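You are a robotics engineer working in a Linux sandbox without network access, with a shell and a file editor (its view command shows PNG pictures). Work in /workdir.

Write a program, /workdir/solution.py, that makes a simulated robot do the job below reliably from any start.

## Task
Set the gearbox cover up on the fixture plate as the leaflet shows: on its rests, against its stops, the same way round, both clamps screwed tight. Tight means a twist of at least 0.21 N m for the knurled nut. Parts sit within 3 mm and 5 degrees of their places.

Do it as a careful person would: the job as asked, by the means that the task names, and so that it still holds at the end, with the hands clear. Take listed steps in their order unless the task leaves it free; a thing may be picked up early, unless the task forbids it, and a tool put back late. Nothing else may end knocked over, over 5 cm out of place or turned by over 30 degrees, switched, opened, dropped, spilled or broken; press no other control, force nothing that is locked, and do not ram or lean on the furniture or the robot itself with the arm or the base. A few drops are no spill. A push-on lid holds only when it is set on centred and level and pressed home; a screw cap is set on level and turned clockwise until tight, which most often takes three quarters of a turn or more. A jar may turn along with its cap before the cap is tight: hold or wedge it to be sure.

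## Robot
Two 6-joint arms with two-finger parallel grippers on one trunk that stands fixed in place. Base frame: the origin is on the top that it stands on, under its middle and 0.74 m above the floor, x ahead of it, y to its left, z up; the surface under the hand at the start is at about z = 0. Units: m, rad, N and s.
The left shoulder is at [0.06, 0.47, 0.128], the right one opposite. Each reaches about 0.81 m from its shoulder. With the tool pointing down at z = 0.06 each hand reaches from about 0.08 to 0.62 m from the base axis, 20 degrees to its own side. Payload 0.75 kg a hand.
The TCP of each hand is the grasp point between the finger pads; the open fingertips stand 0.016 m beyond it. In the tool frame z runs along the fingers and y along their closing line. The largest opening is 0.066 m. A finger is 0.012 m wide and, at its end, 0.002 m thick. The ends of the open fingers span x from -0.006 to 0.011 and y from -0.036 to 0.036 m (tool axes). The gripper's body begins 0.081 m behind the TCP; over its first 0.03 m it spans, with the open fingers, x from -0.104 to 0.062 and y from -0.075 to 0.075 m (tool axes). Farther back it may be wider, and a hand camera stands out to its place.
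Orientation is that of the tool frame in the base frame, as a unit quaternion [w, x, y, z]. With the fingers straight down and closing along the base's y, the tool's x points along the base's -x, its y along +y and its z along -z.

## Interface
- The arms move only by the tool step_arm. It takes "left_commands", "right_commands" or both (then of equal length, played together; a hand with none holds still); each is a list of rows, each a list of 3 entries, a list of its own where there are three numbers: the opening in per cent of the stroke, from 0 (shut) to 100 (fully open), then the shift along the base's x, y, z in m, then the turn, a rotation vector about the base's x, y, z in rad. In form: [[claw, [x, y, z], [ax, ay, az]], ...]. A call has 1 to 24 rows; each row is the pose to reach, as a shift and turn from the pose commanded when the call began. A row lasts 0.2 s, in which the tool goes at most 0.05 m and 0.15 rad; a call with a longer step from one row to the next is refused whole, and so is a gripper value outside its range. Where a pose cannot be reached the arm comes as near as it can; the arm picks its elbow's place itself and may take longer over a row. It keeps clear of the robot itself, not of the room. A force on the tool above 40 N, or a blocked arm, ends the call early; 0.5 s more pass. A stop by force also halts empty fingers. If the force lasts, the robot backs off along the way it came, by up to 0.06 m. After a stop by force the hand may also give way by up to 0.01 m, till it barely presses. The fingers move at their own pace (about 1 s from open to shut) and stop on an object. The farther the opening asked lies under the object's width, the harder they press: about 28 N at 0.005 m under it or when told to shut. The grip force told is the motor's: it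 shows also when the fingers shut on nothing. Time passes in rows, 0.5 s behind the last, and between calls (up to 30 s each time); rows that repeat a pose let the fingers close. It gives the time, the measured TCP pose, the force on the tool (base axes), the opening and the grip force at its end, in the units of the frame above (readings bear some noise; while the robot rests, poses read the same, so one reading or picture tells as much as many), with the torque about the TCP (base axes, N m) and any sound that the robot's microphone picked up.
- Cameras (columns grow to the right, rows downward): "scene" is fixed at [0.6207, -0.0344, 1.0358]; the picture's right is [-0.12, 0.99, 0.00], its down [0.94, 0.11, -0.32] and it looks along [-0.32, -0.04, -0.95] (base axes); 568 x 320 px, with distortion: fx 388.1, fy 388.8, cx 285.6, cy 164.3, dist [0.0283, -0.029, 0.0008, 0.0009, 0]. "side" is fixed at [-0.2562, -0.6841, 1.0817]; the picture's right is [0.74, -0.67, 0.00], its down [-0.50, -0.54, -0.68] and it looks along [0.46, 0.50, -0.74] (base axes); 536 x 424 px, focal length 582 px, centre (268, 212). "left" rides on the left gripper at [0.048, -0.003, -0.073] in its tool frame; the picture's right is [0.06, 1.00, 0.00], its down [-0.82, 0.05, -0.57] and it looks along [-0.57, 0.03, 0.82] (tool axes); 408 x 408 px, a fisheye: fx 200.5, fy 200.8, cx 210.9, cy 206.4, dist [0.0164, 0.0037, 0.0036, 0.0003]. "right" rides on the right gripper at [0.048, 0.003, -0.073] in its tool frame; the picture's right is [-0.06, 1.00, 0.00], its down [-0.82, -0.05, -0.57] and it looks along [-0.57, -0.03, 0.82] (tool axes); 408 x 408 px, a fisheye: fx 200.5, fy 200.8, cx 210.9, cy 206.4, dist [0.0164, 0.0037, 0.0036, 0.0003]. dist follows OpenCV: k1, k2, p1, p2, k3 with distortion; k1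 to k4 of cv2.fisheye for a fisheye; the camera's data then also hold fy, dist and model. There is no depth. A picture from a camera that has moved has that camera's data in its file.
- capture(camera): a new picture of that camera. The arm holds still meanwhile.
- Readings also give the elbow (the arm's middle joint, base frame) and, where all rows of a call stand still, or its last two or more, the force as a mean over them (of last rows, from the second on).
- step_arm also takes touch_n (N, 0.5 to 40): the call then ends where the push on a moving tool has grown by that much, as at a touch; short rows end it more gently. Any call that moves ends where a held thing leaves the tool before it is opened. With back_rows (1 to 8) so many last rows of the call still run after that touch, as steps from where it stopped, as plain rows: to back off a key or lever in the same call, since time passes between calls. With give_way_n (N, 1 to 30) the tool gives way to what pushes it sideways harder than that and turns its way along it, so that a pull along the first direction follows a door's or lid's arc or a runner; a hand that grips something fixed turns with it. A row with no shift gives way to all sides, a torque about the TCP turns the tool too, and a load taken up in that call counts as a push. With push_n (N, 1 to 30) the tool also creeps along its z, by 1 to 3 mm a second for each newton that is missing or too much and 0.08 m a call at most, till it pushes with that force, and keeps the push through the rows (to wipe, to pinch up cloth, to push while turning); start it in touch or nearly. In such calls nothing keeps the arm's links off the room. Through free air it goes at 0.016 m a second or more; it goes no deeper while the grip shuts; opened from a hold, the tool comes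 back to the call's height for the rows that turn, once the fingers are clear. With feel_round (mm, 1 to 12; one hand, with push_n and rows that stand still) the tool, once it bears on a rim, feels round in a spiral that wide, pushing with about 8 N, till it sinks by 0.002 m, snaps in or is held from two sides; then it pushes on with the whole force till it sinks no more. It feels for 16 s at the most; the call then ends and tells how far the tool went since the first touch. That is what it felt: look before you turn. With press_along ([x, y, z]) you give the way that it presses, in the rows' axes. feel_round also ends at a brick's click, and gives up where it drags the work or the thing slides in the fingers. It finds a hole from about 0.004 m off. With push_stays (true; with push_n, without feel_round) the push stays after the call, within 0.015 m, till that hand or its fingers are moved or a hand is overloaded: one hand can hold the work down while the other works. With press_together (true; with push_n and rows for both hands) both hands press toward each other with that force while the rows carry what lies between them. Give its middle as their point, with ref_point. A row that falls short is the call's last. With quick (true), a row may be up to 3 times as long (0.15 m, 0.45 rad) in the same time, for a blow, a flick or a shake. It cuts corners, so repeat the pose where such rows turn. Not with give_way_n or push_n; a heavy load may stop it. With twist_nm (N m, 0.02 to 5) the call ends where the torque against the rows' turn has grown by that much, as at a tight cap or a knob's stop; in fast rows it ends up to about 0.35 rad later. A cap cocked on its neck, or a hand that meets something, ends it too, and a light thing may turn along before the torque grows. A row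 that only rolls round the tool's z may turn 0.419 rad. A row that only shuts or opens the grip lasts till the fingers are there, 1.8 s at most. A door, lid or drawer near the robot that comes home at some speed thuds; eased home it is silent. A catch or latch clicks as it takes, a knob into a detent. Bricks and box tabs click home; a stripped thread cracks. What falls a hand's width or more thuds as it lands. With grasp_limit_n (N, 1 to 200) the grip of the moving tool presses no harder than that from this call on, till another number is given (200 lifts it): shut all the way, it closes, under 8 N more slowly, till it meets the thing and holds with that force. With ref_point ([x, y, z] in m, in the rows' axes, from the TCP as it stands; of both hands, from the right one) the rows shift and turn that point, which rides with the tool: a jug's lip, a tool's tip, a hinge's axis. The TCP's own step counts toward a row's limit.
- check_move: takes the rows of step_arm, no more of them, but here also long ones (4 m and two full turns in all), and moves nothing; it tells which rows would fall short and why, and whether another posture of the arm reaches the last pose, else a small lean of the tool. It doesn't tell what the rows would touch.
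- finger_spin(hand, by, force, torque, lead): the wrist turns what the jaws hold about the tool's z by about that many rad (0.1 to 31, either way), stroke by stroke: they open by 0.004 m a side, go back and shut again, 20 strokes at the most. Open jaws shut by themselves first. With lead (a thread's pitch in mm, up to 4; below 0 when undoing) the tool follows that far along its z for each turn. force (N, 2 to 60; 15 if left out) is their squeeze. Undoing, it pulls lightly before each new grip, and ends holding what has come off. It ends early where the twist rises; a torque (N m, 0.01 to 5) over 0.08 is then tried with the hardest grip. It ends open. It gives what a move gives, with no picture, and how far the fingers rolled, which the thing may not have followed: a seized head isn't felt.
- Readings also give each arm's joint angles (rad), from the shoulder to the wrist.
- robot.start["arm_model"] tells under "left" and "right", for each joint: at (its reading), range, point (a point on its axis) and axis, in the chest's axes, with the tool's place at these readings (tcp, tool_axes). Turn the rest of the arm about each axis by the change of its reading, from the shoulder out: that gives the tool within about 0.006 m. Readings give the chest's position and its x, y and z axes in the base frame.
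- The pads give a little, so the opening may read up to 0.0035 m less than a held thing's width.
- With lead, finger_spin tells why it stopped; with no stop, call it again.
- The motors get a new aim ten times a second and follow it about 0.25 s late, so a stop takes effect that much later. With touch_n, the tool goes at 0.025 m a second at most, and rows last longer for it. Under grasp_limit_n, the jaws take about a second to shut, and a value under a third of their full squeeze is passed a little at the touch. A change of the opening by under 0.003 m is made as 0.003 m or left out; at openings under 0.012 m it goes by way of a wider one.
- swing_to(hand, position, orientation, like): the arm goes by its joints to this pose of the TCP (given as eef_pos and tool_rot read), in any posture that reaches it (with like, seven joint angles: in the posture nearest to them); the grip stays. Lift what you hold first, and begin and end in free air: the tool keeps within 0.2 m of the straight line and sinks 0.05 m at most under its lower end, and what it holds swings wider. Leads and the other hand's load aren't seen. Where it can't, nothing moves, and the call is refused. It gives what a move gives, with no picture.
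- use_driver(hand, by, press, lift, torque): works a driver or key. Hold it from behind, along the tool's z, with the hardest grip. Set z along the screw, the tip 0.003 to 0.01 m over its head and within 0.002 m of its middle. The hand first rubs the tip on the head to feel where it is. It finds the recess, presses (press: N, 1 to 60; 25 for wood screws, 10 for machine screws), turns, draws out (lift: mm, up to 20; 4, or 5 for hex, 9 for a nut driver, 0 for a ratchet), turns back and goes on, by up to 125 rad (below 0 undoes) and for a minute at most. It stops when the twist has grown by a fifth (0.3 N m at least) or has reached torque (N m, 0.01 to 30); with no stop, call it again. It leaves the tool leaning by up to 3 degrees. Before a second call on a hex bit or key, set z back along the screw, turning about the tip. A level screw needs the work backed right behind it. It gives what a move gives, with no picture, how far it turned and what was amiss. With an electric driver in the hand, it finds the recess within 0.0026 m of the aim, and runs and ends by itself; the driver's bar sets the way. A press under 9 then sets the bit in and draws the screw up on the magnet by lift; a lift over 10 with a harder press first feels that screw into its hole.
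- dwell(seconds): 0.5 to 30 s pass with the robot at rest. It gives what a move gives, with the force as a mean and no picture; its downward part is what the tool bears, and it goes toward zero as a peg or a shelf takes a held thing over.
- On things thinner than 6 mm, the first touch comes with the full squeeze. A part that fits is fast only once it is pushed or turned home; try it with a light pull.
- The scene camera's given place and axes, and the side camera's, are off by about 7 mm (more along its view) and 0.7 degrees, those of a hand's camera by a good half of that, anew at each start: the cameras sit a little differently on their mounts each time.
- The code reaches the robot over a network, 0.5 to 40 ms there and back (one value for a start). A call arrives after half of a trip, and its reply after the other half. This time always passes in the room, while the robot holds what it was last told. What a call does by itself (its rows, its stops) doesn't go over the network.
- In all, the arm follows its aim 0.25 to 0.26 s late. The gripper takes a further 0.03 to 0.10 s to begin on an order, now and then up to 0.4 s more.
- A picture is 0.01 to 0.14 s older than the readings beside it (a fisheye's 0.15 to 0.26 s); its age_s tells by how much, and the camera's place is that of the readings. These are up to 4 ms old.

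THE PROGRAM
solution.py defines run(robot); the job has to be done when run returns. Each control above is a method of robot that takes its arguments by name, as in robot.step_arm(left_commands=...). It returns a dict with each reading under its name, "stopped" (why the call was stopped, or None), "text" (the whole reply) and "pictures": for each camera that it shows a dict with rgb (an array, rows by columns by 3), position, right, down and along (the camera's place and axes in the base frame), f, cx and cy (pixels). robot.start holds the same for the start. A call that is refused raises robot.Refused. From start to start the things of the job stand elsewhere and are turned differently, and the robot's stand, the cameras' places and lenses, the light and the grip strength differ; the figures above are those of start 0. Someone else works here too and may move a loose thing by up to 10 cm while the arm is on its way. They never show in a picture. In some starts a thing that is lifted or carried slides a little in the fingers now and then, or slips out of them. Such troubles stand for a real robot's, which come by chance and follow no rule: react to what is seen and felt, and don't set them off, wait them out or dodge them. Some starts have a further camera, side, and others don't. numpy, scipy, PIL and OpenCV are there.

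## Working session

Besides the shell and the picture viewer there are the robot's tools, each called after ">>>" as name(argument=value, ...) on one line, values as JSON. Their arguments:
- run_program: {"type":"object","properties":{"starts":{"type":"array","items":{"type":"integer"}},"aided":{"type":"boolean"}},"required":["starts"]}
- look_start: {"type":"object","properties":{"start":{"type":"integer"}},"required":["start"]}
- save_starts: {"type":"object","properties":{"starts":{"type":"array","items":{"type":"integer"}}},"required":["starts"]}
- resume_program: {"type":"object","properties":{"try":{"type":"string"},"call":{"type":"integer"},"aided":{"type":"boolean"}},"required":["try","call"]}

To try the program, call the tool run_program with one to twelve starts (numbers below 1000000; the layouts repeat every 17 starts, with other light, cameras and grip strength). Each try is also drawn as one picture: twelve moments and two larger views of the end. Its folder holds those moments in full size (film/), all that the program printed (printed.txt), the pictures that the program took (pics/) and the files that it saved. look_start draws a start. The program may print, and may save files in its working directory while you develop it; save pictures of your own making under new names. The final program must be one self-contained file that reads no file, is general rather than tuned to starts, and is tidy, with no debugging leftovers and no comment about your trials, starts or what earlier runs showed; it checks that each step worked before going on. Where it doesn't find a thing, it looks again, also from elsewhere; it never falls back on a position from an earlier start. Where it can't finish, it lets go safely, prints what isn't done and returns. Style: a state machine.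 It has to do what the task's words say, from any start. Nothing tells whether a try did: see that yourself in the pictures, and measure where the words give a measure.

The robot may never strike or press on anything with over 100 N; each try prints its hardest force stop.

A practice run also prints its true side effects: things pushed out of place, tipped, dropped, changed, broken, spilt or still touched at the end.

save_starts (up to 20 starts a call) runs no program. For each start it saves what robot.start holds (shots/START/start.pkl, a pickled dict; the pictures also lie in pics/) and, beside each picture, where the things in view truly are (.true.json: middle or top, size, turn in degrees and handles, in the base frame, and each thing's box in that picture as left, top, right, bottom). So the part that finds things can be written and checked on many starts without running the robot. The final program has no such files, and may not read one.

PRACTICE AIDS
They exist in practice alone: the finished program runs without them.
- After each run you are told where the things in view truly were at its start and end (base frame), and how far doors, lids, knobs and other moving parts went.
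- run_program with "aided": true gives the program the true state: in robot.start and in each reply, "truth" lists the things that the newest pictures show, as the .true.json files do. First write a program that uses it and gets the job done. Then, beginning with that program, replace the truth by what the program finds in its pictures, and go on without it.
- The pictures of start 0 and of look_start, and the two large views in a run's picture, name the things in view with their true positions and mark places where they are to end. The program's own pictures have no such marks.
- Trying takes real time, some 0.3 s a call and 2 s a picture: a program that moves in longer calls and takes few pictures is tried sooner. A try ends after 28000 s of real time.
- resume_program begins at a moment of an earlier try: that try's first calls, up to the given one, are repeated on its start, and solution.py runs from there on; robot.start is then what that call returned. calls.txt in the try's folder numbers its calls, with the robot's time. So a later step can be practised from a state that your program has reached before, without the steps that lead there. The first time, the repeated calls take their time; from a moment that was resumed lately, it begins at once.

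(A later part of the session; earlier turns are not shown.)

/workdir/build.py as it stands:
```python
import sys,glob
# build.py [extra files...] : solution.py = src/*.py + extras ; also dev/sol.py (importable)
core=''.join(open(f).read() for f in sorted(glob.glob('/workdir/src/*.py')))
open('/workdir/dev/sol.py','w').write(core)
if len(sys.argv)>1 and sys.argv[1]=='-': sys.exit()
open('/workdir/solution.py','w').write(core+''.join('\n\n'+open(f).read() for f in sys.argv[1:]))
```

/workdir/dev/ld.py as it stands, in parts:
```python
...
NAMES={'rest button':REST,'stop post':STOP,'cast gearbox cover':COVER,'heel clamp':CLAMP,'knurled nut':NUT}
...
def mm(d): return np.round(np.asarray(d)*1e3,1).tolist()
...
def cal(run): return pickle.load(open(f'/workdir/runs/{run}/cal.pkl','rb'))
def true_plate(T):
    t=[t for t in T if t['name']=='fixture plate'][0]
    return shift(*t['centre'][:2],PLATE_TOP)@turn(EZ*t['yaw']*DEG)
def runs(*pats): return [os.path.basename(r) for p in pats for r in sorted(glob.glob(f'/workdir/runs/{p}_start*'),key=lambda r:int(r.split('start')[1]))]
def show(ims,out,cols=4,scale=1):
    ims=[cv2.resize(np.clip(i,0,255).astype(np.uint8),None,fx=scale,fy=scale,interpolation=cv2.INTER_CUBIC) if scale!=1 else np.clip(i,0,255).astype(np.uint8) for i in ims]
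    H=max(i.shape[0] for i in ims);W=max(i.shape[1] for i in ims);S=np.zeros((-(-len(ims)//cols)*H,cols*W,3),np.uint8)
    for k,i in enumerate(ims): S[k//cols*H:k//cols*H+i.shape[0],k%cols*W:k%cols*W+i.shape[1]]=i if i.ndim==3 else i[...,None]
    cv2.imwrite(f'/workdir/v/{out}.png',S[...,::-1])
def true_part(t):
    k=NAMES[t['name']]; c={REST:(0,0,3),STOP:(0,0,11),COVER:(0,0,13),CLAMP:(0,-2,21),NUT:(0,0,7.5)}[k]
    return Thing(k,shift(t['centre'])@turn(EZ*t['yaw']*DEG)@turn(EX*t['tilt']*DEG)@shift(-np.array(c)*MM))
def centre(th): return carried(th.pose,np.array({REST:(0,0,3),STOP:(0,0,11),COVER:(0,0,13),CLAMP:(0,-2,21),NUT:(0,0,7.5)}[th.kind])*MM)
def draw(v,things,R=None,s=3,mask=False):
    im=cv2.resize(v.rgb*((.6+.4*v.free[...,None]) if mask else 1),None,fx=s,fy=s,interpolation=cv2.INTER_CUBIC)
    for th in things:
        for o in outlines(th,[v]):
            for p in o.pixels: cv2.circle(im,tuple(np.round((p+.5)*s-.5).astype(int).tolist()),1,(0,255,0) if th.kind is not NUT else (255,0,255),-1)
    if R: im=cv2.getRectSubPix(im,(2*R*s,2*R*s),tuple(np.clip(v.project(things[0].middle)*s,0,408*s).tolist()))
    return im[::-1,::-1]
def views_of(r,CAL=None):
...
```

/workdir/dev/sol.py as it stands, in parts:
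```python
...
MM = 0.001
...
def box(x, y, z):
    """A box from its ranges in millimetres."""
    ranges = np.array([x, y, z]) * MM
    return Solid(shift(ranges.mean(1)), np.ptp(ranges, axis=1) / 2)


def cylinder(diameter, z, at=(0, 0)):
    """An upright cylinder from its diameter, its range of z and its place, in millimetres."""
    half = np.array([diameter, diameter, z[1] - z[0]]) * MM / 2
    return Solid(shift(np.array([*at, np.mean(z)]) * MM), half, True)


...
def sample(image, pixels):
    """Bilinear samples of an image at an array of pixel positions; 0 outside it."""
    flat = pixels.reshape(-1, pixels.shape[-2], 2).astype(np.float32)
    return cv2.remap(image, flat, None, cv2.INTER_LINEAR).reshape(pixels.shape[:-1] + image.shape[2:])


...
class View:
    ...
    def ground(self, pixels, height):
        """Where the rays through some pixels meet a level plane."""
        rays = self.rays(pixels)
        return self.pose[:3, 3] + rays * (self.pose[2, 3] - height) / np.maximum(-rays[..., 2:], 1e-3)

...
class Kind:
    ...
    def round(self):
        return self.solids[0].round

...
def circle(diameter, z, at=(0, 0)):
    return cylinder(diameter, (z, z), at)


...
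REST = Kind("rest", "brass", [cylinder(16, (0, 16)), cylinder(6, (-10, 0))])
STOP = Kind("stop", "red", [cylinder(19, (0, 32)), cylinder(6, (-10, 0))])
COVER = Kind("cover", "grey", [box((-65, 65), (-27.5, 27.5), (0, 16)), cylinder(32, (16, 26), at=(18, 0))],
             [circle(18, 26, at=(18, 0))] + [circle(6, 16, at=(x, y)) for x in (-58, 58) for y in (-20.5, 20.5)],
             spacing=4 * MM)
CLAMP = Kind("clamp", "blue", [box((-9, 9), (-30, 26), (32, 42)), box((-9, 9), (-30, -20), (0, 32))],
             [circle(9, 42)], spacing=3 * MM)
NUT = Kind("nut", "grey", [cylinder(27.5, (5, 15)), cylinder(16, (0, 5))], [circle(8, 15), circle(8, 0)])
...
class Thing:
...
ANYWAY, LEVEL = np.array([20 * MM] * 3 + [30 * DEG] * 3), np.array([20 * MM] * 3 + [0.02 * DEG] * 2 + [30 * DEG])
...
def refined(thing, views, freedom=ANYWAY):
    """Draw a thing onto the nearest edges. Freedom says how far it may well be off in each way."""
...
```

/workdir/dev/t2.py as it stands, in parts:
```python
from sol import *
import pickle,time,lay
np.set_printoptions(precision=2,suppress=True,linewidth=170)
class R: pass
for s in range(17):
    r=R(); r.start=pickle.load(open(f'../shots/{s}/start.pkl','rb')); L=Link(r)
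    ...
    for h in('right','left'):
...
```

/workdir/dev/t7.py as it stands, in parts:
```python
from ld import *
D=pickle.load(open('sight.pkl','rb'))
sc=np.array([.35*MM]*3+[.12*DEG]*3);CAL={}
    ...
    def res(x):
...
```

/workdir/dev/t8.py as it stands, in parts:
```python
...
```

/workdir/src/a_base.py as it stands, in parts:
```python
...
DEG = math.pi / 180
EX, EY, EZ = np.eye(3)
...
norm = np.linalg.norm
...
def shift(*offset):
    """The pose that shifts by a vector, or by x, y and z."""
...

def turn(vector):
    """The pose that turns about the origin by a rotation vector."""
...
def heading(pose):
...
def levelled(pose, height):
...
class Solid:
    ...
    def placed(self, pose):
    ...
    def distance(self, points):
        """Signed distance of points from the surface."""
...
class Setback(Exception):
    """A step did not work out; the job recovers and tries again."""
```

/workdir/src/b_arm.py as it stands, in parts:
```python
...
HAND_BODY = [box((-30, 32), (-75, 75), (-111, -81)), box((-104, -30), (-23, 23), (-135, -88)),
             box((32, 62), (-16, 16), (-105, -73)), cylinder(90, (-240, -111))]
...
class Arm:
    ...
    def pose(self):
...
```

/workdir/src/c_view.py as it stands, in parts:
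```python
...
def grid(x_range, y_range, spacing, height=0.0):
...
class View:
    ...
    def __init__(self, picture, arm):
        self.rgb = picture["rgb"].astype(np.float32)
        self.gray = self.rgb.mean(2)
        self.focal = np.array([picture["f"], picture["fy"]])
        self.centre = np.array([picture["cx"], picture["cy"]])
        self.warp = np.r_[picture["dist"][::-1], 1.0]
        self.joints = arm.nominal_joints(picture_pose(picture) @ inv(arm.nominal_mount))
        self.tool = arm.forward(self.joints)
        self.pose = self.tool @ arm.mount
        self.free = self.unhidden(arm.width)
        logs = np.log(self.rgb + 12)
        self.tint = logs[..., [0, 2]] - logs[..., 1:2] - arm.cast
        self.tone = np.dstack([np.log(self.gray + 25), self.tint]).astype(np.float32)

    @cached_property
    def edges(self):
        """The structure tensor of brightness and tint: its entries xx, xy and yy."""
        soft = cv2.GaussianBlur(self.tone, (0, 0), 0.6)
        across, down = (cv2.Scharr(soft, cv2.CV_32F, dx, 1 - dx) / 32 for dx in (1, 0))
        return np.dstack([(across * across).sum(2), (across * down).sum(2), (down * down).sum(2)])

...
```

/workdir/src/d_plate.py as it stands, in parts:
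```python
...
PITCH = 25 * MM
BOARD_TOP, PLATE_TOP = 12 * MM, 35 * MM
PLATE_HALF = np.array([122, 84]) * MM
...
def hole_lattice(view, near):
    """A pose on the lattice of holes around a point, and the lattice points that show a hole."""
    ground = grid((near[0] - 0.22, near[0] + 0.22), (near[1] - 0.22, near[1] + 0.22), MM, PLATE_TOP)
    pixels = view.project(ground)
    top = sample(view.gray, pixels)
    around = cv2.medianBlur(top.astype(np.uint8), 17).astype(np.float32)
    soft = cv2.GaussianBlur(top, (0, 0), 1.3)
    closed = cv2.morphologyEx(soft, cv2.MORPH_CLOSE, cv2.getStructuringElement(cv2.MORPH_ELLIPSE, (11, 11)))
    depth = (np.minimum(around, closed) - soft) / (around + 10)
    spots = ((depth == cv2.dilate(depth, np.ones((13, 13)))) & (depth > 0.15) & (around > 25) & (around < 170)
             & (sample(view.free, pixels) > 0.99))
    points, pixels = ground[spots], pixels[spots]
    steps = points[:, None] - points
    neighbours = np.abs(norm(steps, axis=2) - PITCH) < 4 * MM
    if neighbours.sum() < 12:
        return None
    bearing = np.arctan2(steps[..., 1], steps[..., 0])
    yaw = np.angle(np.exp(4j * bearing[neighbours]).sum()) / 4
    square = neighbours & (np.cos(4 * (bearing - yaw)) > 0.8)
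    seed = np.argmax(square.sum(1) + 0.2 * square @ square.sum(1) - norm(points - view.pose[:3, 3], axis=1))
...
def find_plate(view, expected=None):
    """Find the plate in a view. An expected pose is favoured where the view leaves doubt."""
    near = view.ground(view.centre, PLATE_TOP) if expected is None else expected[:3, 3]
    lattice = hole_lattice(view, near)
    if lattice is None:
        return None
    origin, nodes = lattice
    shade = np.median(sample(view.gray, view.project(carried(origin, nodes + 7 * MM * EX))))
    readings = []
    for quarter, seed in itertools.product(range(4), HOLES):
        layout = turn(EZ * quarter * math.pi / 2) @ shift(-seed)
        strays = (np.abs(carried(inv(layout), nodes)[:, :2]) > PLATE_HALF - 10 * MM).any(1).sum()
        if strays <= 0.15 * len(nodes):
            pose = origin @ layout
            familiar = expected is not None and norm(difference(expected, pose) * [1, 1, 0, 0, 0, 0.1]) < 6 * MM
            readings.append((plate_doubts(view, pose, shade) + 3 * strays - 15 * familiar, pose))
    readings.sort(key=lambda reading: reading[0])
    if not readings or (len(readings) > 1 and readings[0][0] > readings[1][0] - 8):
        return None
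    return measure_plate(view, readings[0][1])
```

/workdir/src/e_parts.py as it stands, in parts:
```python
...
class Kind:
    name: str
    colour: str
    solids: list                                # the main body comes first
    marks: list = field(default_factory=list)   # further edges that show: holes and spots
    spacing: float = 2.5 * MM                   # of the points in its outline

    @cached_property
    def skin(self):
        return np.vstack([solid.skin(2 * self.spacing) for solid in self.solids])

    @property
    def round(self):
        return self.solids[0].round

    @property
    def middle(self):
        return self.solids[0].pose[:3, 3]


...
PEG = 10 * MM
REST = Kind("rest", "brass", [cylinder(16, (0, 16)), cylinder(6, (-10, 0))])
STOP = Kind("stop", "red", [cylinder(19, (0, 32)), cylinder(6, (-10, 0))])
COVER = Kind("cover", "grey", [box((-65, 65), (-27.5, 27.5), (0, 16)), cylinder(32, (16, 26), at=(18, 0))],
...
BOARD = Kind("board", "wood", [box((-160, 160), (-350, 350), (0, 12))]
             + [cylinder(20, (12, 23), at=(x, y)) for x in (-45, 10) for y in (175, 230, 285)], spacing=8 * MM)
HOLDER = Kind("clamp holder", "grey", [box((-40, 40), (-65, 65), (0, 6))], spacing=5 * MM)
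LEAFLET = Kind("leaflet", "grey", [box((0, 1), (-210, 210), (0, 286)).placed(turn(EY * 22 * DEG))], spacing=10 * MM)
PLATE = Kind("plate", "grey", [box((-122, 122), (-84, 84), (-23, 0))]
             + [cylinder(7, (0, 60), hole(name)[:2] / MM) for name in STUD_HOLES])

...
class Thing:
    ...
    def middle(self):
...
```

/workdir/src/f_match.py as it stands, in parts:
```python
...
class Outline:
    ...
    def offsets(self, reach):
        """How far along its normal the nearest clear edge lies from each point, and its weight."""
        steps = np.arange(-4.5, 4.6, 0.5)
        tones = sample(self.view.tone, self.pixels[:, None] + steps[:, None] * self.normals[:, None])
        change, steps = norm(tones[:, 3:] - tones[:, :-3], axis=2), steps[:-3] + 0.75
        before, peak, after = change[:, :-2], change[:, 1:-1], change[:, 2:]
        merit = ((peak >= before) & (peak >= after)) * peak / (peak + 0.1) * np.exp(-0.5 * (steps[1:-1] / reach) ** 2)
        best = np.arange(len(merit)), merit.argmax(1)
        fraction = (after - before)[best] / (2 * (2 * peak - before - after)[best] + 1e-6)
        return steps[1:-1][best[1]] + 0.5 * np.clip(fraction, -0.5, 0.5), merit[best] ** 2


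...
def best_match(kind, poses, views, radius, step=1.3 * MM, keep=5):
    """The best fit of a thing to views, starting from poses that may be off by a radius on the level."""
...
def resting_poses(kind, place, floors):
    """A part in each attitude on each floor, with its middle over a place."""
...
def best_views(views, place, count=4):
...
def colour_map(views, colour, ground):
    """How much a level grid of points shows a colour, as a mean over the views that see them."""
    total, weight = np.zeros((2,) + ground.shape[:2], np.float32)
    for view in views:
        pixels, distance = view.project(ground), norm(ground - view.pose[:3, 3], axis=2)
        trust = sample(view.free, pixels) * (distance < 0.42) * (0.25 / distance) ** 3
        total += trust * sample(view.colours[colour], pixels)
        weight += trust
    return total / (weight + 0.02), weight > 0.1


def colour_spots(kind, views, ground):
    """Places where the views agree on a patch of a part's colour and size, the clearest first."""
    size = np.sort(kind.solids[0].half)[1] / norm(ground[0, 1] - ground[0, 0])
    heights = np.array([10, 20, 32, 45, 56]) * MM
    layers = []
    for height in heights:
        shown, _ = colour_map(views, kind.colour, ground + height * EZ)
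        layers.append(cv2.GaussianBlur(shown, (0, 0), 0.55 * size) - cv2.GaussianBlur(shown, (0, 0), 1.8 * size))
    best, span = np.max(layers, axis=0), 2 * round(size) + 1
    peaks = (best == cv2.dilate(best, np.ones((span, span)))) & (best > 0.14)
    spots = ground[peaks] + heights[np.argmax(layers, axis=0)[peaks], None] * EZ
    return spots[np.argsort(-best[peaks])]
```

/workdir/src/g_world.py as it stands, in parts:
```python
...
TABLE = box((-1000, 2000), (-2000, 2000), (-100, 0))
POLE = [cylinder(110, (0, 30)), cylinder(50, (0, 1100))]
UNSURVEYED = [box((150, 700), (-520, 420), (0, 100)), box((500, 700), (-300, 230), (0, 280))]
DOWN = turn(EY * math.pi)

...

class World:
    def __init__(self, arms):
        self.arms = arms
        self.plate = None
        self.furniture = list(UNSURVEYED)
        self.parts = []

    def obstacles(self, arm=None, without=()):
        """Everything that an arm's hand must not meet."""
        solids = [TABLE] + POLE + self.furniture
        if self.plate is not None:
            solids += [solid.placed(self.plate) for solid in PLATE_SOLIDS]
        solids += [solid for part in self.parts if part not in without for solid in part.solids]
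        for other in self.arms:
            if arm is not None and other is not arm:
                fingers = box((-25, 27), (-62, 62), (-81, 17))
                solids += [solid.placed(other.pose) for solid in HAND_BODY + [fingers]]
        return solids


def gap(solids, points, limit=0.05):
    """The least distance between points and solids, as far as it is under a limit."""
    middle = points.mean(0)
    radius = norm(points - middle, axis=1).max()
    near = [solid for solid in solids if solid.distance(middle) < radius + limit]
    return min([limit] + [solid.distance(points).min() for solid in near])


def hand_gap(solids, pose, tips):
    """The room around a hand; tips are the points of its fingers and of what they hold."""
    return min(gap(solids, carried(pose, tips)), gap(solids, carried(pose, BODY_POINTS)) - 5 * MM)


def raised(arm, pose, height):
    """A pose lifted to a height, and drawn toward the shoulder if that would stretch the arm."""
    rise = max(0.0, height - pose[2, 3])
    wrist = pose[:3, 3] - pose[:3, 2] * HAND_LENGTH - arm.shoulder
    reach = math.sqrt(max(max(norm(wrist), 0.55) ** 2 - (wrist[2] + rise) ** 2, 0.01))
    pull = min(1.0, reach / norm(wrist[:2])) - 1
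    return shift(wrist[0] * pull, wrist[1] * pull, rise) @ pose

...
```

View /workdir/v/a.png

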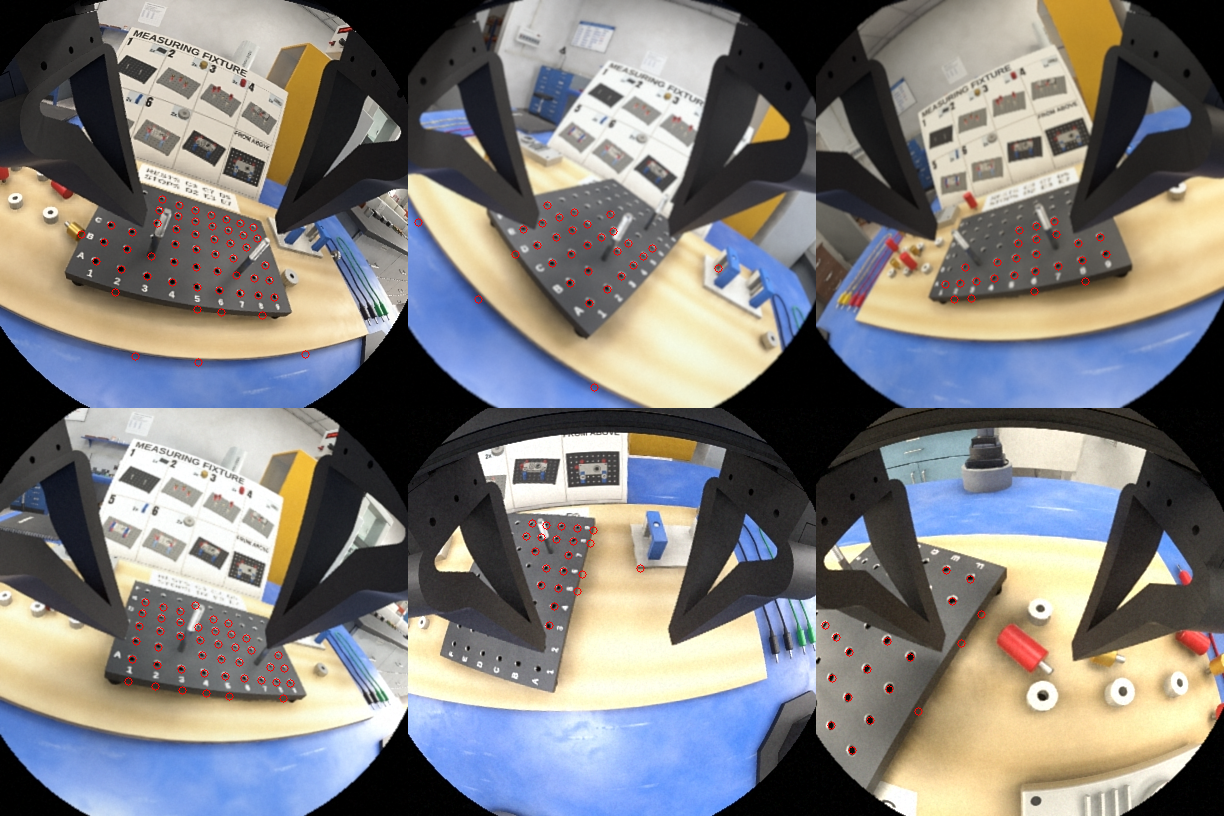

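```bash
cd /workdir/src; python - <<'E'
s=open('d_plate.py').read()
a=s.index("    top = sample(view.gray, pixels)");b=s.index("    points, pixels = ground[spots]")
s=s[:a]+'''    top = cv2.GaussianBlur(sample(view.gray, pixels), (0, 0), 1.3)
    ring = cv2.circle(np.zeros((17, 17), np.uint8), (8, 8), 8, 1)
    low, high = cv2.erode(top, ring), cv2.dilate(top, ring)
    spots = ((top == cv2.erode(top, np.ones((13, 13)))) & (top < 0.85 * low) & (high < 1.5 * low) & (low < 180)
             & (sample(view.free, pixels) > 0.99))
'''+s[b:]
s=s.replace("if strays <= 0.15 * len(nodes):","if strays <= 2 + 0.1 * len(nodes):")
open('d_plate.py','w').write(s)
E
cd ..; python build.py -; cd dev; python t8.py; python t2.py | awk '{print substr($0,1,100)}' 2>&1 | head -0
cat > t13.py <<'E'
# dimension fit
from ld import *
import sol
CAL=pickle.load(open('CAL.pkl','rb'))
data={}
for r in runs('006','007'):
    V=views_of(r,CAL);T=[t for t in cal(r)['truth'] if t['name'] in NAMES]
    for i,t in enumerate(T):
        k=NAMES[t['name']];vs=[v for v in V if v.tag==f'close {k.name} {i}']
        if len(vs)<3 or t['tilt']: continue
        th=refined(refined(true_part(t),vs,LEVEL),vs,LEVEL)
        if th.score>.45: data.setdefault(k,[]).append((th,vs,centre(th)-t['centre']))
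for k,L in data.items():
    E=np.array([l[2] for l in L])*1e3;print(k.name,len(L),'score',np.percentile([l[0].score for l in L],(0,50,100)),'mean',E.mean(0),'sd',E.std(0))
def mk(name,p):
    if name=='cover': return Kind("cover","grey",[box((-p[0],p[0]),(-p[1],p[1]),(0,p[2])),cylinder(p[3],(p[2],p[4]),at=(p[5],0))],[circle(p[6],p[4],at=(p[5],0))]+[circle(p[7],p[2],at=(x,y)) for x in(-p[8],p[8]) for y in(-p[9],p[9])],spacing=4*MM)
    if name=='clamp': return Kind("clamp","blue",[box((-p[0],p[0]),(-p[1],p[2]),(p[3],42)),box((-p[0],p[0]),(-p[1],-p[4]),(p[6],p[3]))],[circle(p[5],42)],spacing=3*MM)
    if name=='nut': return Kind("nut","grey",[cylinder(p[0],(p[1],15)),cylinder(16,(0,5))],[circle(p[2],15)])
    if name=='rest': return Kind("rest","brass",[cylinder(p[0],(p[1],16)),cylinder(6,(-10,0))])
    if name=='stop': return Kind("stop","red",[cylinder(p[0],(p[1],32)),cylinder(6,(-10,0))])
for k,p in((COVER,[65,27.5,16,32,26,18,18,5,59,21.5]),(CLAMP,[9,30,26,32,20,9,0]),(NUT,[27.5,5,8]),(REST,[16,0]),(STOP,[19,0])):
    L=data[k][:8];p=np.array(p,float)
    def f(p):
        K=mk(k.name,p);return np.mean([refined(Thing(K,th.pose),vs,LEVEL).score for th,vs,_ in L])
    for it in range(2):
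        for j in range(len(p)):
            d=np.eye(len(p))[j];y=[f(p+s*d) for s in(-1,0,1)];c=y[0]+y[2]-2*y[1]
            p=p+d*(np.clip((y[0]-y[2])/(2*c),-1,1) if c<0 else np.sign(y[2]-y[0]))
    print(k.name,p.round(1),f(p))
E
time python t13.py
```

```text
007_start12 10 noneTraceback (most recent call last):
  File "/workdir/dev/t2.py", line 11, in <module>
    out.append(None if p is None else (len(p.holes),(difference(W,p.pose)*([1e3]*3+[1/DEG]*3)).round().astype(int).tolist(),int(plate_likeness(v,p.pose))))
                                                                                                                                ^^^^^^^^^^^^^^
NameError: name 'plate_likeness' is not defined
bash:  2497 Killed                     python t13.py

real	2m13.261s
user	0m14.305s
sys	0m55.792s
```

```bash
cd /workdir/dev; sed -i 's/data.setdefault(k,\[\]).append((th,vs,centre/data.setdefault(k,[]).append((th,vs if (int(r.split("start")[1])%3==0 and sum(l[1] is not None and l[3]==r for l in data.get(k,[]))==0) else None,centre/; s/-t\[.centre.\]))$/-t["centre"],r))/; s/L=data\[k\]\[:8\]/L=[l for l in data[k] if l[1]]/; s/for th,vs,_ in L/for th,vs,_,_ in L/' t13.py; ulimit -v 2600000; time python t13.py
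```

```text
rest 28 score [0.54 0.82 0.87] mean [-0.23  0.08  1.62] sd [0.94 0.32 0.84]
stop 28 score [0.73 0.91 0.94] mean [-0.24  0.34  0.46] sd [0.81 0.41 0.48]
cover 11 score [0.67 0.71 0.76] mean [-0.15 -0.54  1.82] sd [0.8  0.48 0.36]
clamp 26 score [0.76 0.79 0.84] mean [-0.11  0.35  0.99] sd [0.57 0.26 0.33]
nut 19 score [0.7  0.75 0.79] mean [-0.36  0.33  0.99] sd [0.77 0.38 0.49]
cover [64.6 26.7 17.5 30.9 25.7 17.  18.8  5.8 58.4 21.1] 0.8172123743832349
clamp [ 8.7 28.7 26.1 34.  19.7  9.   2. ] 0.8227384670341749
nut [26.1  7.   8.8] 0.801113096381829
rest [15.4 -0.2] 0.841341011725112
stop [17.9 -0.4] 0.9177610660594124
real	0m40.840s
user	0m39.241s
sys	0m1.517s
```

```bash
cd /workdir/src; python - <<'E'
s=open('c_view.py').read()
def rep(a,b):
    global s
    assert s.count(a)==1,a
    s=s.replace(a,b)
rep("        self.tone = np.dstack([np.log(self.gray + 25), self.tint]).astype(np.float32)\n","        self.tone = np.dstack([self.gray, self.rgb[..., [0, 2]] - self.rgb[..., 1:2]])\n        self.level = cv2.GaussianBlur(self.gray, (0, 0), 4) + 25\n")
rep("dx, 1 - dx) / 32 for dx","dx, 1 - dx) / (32 * self.level[..., None]) for dx")
rep("brightness and tint","brightness and colour")
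open('c_view.py','w').write(s)
s=open('f_match.py').read()
rep("        change, steps = norm(tones[:, 3:] - tones[:, :-3], axis=2), steps[:-3] + 0.75\n","        change = norm(tones[:, 3:] - tones[:, :-3], axis=2) / sample(self.view.level, self.pixels)[:, None]\n        steps = steps[:-3] + 0.75\n")
open('f_match.py','w').write(s)
s=open('e_parts.py').read()
a=s.index('COVER = ');b=s.index('BOARD = ')
s=s[:a]+'''COVER = Kind("cover", "grey", [box((-65, 65), (-27.5, 27.5), (0, 18)), cylinder(31, (18, 26), at=(17, 0))],
             [circle(19, 26, at=(17, 0))] + [circle(6, 18, at=(x, y)) for x in (-58.5, 58.5) for y in (-21, 21)],
             spacing=4 * MM)
CLAMP = Kind("clamp", "blue", [box((-9, 9), (-30, 26), (34, 42)), box((-9, 9), (-30, -20), (0, 34))],
             [circle(9, 42)], spacing=3 * MM)
NUT = Kind("nut", "grey", [cylinder(27, (6, 15)), cylinder(16, (0, 6))], [circle(8.5, 15), circle(8.5, 0)])

'''+s[b:]
open('e_parts.py','w').write(s)
E
cd ..; python build.py -; cd dev; sed -i 's/\[65,27.5,16,32,26,18,18,5,59,21.5\]/[65,27.5,18,31,26,17,19,6,58.5,21]/; s/\[9,30,26,32,20,9,0\]/[9,30,26,34,20,9,0]/; s/\[27.5,5,8\]/[27,6,8.5]/' t13.py; python t13.py
```

```text
rest 28 score [0.52 0.78 0.87] mean [-0.19 -0.01  1.65] sd [0.93 0.29 0.82]
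stop 28 score [0.74 0.91 0.93] mean [-0.25  0.19  0.68] sd [0.88 0.29 0.39]
cover 11 score [0.71 0.76 0.78] mean [-0.23  0.24  1.17] sd [0.88 0.5  0.31]
clamp 26 score [0.78 0.81 0.85] mean [-0.23  0.37  1.48] sd [0.58 0.25 0.31]
nut 19 score [0.69 0.74 0.78] mean [-0.37  0.3   1.01] sd [0.77 0.35 0.46]
cover [64.5 26.6 17.9 30.5 25.9 17.  19.   5.8 58.4 21.1] 0.8083196446211875
clamp [ 8.8 29.  26.2 35.3 19.8  9.5  1.7] 0.8205946933481174
nut [25.7  8.   8.2] 0.7954164059636659
rest [15.3 -0.3] 0.8122929317567544
stop [18.  -0.4] 0.9129548892843298
```

```bash
cd /workdir/src; python - <<'E'
s=open('e_parts.py').read()
def rep(a,b):
    global s
    assert s.count(a)==1,a
    s=s.replace(a,b)
rep("cylinder(16, (0, 16))","cylinder(15.5, (0, 16))")
rep("cylinder(19, (0, 32))","cylinder(18.2, (0, 32))")
rep("box((-65, 65), (-27.5, 27.5), (0, 18))","box((-64.7, 64.7), (-27, 27), (0, 18))")
rep("cylinder(27, (6, 15)), cylinder(16, (0, 6))","cylinder(26.4, (7, 15)), cylinder(16, (0, 7))")
rep("[box((-9, 9), (-30, 26), (34, 42)), box((-9, 9), (-30, -20), (0, 34))]","[box((-9, 9), (-29.5, 26), (34, 42)), box((-9, 9), (-29.5, -20), (0, 34))]")
rep('''HOLDER = Kind("clamp holder", "grey", [box((-40, 40), (-65, 65), (0, 6))], spacing=5 * MM)''',
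'''HOLDER = Kind("clamp holder", "grey", [box((-40, 40), (-65, 65), (0, 8))]
              + [cylinder(6, (8, 48), at=(0, y)) for y in (-40, 40)]
              + [box((12, 26), (y - 9, y + 9), (8, 42)) for y in (-40, 40)], spacing=5 * MM)''')
rep("(-23, 0))]","(-22, 0))]");rep("cylinder(7, (0, 60)","cylinder(7, (0, 61)")
open('e_parts.py','w').write(s)
s=open('d_plate.py').read();rep("12 * MM, 35 * MM","12 * MM, 34 * MM");open('d_plate.py','w').write(s)
s=open('g_world.py').read()
a=s.index("class World");b=s.index("def gap(")
s=s[:a]+'''class World:
    """The plate, the furniture and the parts, as they were last seen."""

    def __init__(self, arms):
        self.arms = arms
        self.plate = None
        self.board = None
        self.furniture = list(UNSURVEYED)
        self.parts = []

    def obstacles(self, arm=None, without=()):
        """Everything that an arm's hand must not meet."""
        solids = [TABLE] + POLE + self.furniture
        if self.plate is not None:
            solids += Thing(PLATE, self.plate).solids
        solids += [solid for part in self.parts if part not in without for solid in part.solids]
        for other in self.arms:
            if arm is not None and other is not arm:
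                solids += [solid.placed(other.pose) for solid in HAND_BODY + [FINGER_ROOM]]
        return solids

    def floors(self, place):
        """The heights that a part near a place may rest on."""
        place, plate = place * [1, 1, 0], Thing(PLATE, self.plate).solids[0]
        off_plate = plate.distance(place + EZ * (PLATE_TOP - 11 * MM))
        off_board = self.board.solids[0].distance(place + EZ * BOARD_TOP / 2)
        near = {0.0: off_board > -5 * MM and off_plate > 0, BOARD_TOP: off_board < 15 * MM and off_plate > -10 * MM,
                PLATE_TOP: off_plate < 15 * MM}
        return [height for height, possible in near.items() if possible]

    def find_furniture(self, views):
        ground = grid((0.0, 0.8), (-0.65, 0.65), 4 * MM, BOARD_TOP)
        contrast = colour_map(views, "wood", ground) - colour_map(views, "blue", ground)
        cover = cv2.blur(contrast, tuple(np.round(BOARD.solids[0].half[:2] / (2 * MM)).astype(int).tolist()))
        guess = shift(ground.reshape(-1, 3)[cover.argmax()] * [1, 1, 0])
        board = best_match(BOARD, [guess @ turn(EZ * k * DEG) for k in range(-4, 5)], views, 16 * MM, 2 * MM, 2)
        if board is None or board.score < 0.25:
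            raise Setback("the board was not found")
        self.board = board = Thing(BOARD, levelled(board.pose, 0))
        holder = best_match(HOLDER, [board.pose @ shift(HOLDER_PLACE)], views, 0.03, 2 * MM)
        leaflet = best_match(LEAFLET, [board.pose @ shift(LEAFLET_PLACE)], views, 0.08, 2 * MM)
        if leaflet is None or leaflet.score < 0.25:
            raise Setback("the leaflet was not found")
        self.furniture = board.solids + [LEAFLET_STAND.placed(leaflet.pose)] + (holder.solids if holder else [])
        return board, holder, leaflet

    def identify(self, kind, place, views, radius=8 * MM):
        """The part of a kind that the views show near a place, if any."""
        views = best_views(views, place)
        part = best_match(kind, resting_poses(kind, place, self.floors(place)), views, radius) if views else None
        return part if part is not None and part.score > kind.least_score else None

    def find_parts(self, kind, views, known, region):
        """All parts of a kind that the views show in a region, besides the known parts."""
        found = []
        for spot in colour_spots(kind, views, grid(*region, 2 * MM))[:16]:
            if gap([solid for part in known + found for solid in part.solids], spot[None]) < 2 * MM:
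                continue
            part = self.identify(kind, spot, views, 8 * MM if kind.round else 22 * MM)
            if part is not None and not any(part.overlaps(other) for other in known):
                rivals = [other for other in found if part.overlaps(other)]
                if all(part.score > other.score for other in rivals):
                    found = [other for other in found if other not in rivals] + [part]
        return sorted(found, key=lambda part: -part.score)


'''+s[b:]
s=s.replace("DOWN = turn(EY * math.pi)",'''HOLDER_PLACE, LEAFLET_PLACE = np.array([[60, -230, 12], [176, 25, 0]]) * MM   # roughly, from the board's middle
LEAFLET_STAND = box((0, 110), (-212, 212), (0, 288)).placed(LEAFLET_LEAN)
FINGER_ROOM = box((-25, 27), (-62, 62), (-81, 17))
DOWN = turn(EY * math.pi)''')
open('g_world.py','w').write(s)
s=open('e_parts.py').read()
rep('LEAFLET = Kind("leaflet", "grey", [box((0, 1), (-210, 210), (0, 286)).placed(turn(EY * 22 * DEG))]','LEAFLET_LEAN = turn(EY * 22 * DEG)\nLEAFLET = Kind("leaflet", "grey", [box((0, 1), (-210, 210), (0, 286)).placed(LEAFLET_LEAN)]')
rep("    spacing: float = 2.5 * MM                   # of the points in its outline\n","    spacing: float = 2.5 * MM                   # of the points in its outline\n    least_score: float = 0.3                    # of a match that is believed\n")
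s=s.rstrip()+'''

    def overlaps(self, other):
        return min(self.solids[0].distance(other.middle), other.solids[0].distance(self.middle)) < 3 * MM


'''
open('e_parts.py','w').write(s)
s=open('f_match.py').read()
rep("return total / (weight + 0.02), weight > 0.1","return total / (weight + 0.02)");rep("shown, _ = colour_map","shown = colour_map")
open('f_match.py','w').write(s)
E
cd ..; python build.py -; cd dev; python t7.py >/dev/null; sed -i 's/^D=pickle/D=pickle/' t7.py; python - <<'E'
import pickle
D=pickle.load(open('sight.pkl','rb'))
for r,(W,S) in D.items(): W[2,3]=.034
pickle.dump(D,open('sight.pkl','wb'))
E
python t7.py >/dev/null
cat > t14.py <<'E'
from ld import *
import sys
CAL=pickle.load(open('CAL.pkl','rb'))
for r in runs('006','007')[int(sys.argv[1])::int(sys.argv[2])]:
    V=[v for v in views_of(r,CAL) if v.tag=='survey'];T=cal(r)['truth'];W=World([]);W.plate=true_plate(T);t0=time.time()
    b,h,l=W.find_furniture(V);B=[t for t in T if t['name'].endswith('board')][0]['centre']
    line=f"{r[4:]} board {mm(b.pose[:2,3]-B[:2])} holder {mm(h.pose[:3,3]-B)} {h.score:.2f} leaf {mm(l.pose[:3,3]*[1,1,1]-[B[0],0,0])} {heading(l.pose)/DEG:.1f} {l.score:.2f} {[t['centre'][1] for t in T if t['name']=='leaflet']}\n   "
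    known=[]
    for k,n in((COVER,1),(CLAMP,2),(STOP,3),(REST,3),(NUT,2)):
        F=W.find_parts(k,V,known,((.1,.7),(-.55,.45)));known+=F[:n];line+=' '+k.name+':'
        TT=[t for t in T if NAMES.get(t['name']) is k]
        for f in F:
            t=min(TT,key=lambda t:norm(centre(f)-t['centre']));d=norm(centre(f)-t['centre'])*1e3
            line+=' %.2f'%f.score+('(%.0f%s)'%(d,'' if abs(f.tilt/DEG-t['tilt'])<6 else ' T%d/%d'%(f.tilt/DEG,t['tilt'])) if d<15 else '(X%d,%d)'%tuple(f.middle[:2]*1e3))
    print(line,'%.0fs'%(time.time()-t0),flush=True)
E
export OMP_NUM_THREADS=1 OPENBLAS_NUM_THREADS=1; python t14.py 0 2 > o1 & python t14.py 1 2 > o2; wait; cat o1 o2
```

```text
start0 board [0.2, 0.3] holder [59.8, -229.5, 1.1] 0.46 leaf [177.7, -93.6, 2.4] 0.2 0.31 []
    cover: 0.39(X469,174) clamp: 0.60(6) 0.49(4) 0.48(X144,-535) 0.43(X528,390) 0.38(X707,-551) 0.33(X555,453) stop: 0.89(1) 0.78(1) 0.71(10) 0.30(X257,292) rest: 0.74(3) 0.73(1) 0.49(2) 0.37(X255,-560) 0.32(X253,420) nut: 0.64(X390,194) 0.62(3 T15/0) 0.62(X325,195) 0.61(X326,139) 0.57(X390,86) 0.56(X391,139) 0.52(3 T18/90) 0.41(X109,375) 0.39(X162,-487) 0.34(X261,8) 31s
start2 board [-0.1, -0.1] holder [60.2, -229.8, -0.0] 0.44 leaf [173.7, -50.7, -2.9] 0.1 0.38 [-0.05]
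    cover: 0.47(X420,174) clamp: 0.62(7) 0.55(5) 0.49(X142,-537) 0.43(X584,465) 0.39(X555,182) 0.36(X651,-338) 0.34(X398,-440) 0.30(X153,406) stop: 0.88(1) 0.79(0) 0.67(9) rest: 0.74(0) 0.67(1) 0.43(1) nut: 0.78(1) 0.64(X343,195) 0.63(X342,138) 0.58(X275,195) 0.55(X343,86) 0.54(X275,140) 0.53(X275,86) 0.47(7 T54/90) 0.34(X656,-416) 0.31(X102,377) 33s
start1 board [0.1, 0.4] holder [60.2, -229.3, 1.2] 0.39 leaf [174.4, 15.2, -0.8] 0.4 0.32 []
    cover: 0.42(X469,224) clamp: 0.64(3) 0.58(5) 0.48(X141,-538) 0.47(X465,-303) 0.41(14) 0.41(X77,362) 0.36(X442,-399) stop: 0.88(2) 0.85(6) 0.83(2) 0.33(X257,341) rest: 0.75(3) 0.60(1) 0.38(3) 0.30(X254,430) nut: 0.77(1) 0.74(1) 0.59(X391,244) 0.56(X389,135) 0.50(X391,190) 0.44(X107,376) 0.41(X329,133) 0.41(X575,302) 0.40(X434,-322) 0.38(X688,422) 33s
start3 board [-0.1, 0.0] holder [59.7, -229.2, 0.8] 0.42 leaf [171.0, -51.2, 0.0] 0.1 0.34 [-0.05]
    cover: 0.46(X420,174) clamp: 0.61(7) 0.57(5) 0.51(X519,-278) 0.40(X136,-542) 0.38(X679,-548) 0.34(X683,30) 0.32(X655,-527) 0.30(X620,246) stop: 0.73(1) 0.67(0) 0.60(1) rest: 0.73(0) 0.49(1) 0.36(1) 0.34(X203,423) nut: 0.77(0) 0.69(X342,195) 0.59(X276,195) 0.52(X275,86) 0.50(X275,140) 0.48(X162,456) 0.46(4 T23/90) 0.33(X700,395) 0.31(X100,379) 33s
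start5 board [0.2, 0.2] holder [58.3, -230.1, 1.4] 0.41 leaf [175.9, -2.2, -1.2] -0.2 0.33 []
    cover: 0.40(X471,223) clamp: 0.61(11) 0.61(3) 0.48(X140,-534) 0.46(X471,-241) 0.39(X79,364) 0.39(X474,-399) stop: 0.84(3) 0.81(3) 0.64(2) 0.36(X264,343) 0.34(X263,381) rest: 0.74(3) 0.69(2) 0.62(3) nut: 0.77(3) 0.72(2) 0.61(X394,245) 0.60(X394,190) 0.56(X330,190) 0.48(X329,136) 0.48(X393,133) 0.42(X450,-315) 0.37(X717,434) 0.32(X429,-325) 33s
start7 board [0.3, 0.1] holder [59.5, -229.5, 0.1] 0.42 leaf [171.5, -51.7, 0.9] -0.1 0.36 []
    cover: 0.46(X420,174) clamp: 0.59(8) 0.53(6) 0.44(X559,465) 0.43(X681,226) 0.43(X647,-533) 0.39(X644,-291) stop: 0.91(0) 0.86(1) 0.85(4) rest: 0.77(2) 0.72(1) 0.66(1) nut: 0.89(2 T11/0) 0.69(1) 0.64(X342,195) 0.61(X343,140) 0.59(X342,86) 0.57(X278,196) 0.51(X276,87) 0.45(X107,375) 0.34(X112,-379) 0.31(X694,-528) 32s
start9 board [-0.0, -0.1] holder [60.5, -229.5, 0.6] 0.43 leaf [172.5, 1.0, 0.5] -0.0 0.30 []
    cover: 0.41(X469,223) clamp: 0.62(6) 0.48(X95,361) 0.47(X140,-538) 0.40(X455,-303) 0.38(X672,296) 0.36(10) 0.34(X505,472) stop: 0.87(1) 0.84(1) 0.72(1) 0.35(X261,342) 0.33(X260,386) rest: 0.59(2) 0.39(0) 0.32(X256,-510) nut: 0.70(1 T7/0) 0.36(X571,310) 0.31(X455,-315) 30s
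start11 board [0.3, 0.0] holder [60.1, -229.4, 0.9] 0.45 leaf [172.2, -51.3, -0.3] 0.5 0.31 []
    cover: 0.44(9) clamp: 0.56(5) 0.48(X133,-547) 0.45(X644,-528) 0.38(X580,467) 0.36(X633,247) 0.35(X546,177) stop: 0.88(1) 0.84(1) 0.82(1) rest: 0.64(1) 0.60(1) nut: 0.77(1) 0.66(1 T7/0) 0.64(X342,194) 0.60(X342,138) 0.58(X342,86) 0.39(X521,261) 0.34(X702,430) 0.31(X698,-523) 0.30(X101,379) 31sTraceback (most recent call last):
  File "/workdir/dev/t14.py", line 6, in <module>
    b,h,l=W.find_furniture(V);B=[t for t in T if t['name'].endswith('board')][0]['centre']
          ~~~~~~~~~~~~~~~~^^^
  File "/workdir/dev/sol.py", line 933, in find_furniture
    raise Setback("the leaflet was not found")
sol.Setback: the leaflet was not found
```

```bash
cd /workdir/dev; cat > t15.py <<'E'
from ld import *
CAL=pickle.load(open('CAL.pkl','rb'));r='007_start2'
A=views_of(r,CAL);V=[v for v in A if v.tag=='survey'];T=cal(r)['truth'];W=World([]);W.plate=true_plate(T)
b,h,l=W.find_furniture(V);print([t for t in T if t['name']=='leaflet'])
show([draw(v,[b,h,l],s=2,mask=True) for v in (V[2],V[6])],'a',2)
E
python t15.py
```

```text
[{'name': 'leaflet', 'centre': [0.589, -0.05, 0.133], 'size': [0.42, 0.193, 0.265], 'yaw': -90.0, 'tilt': 0, 'foot_top_z': [0.0, 0.265]}]
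```

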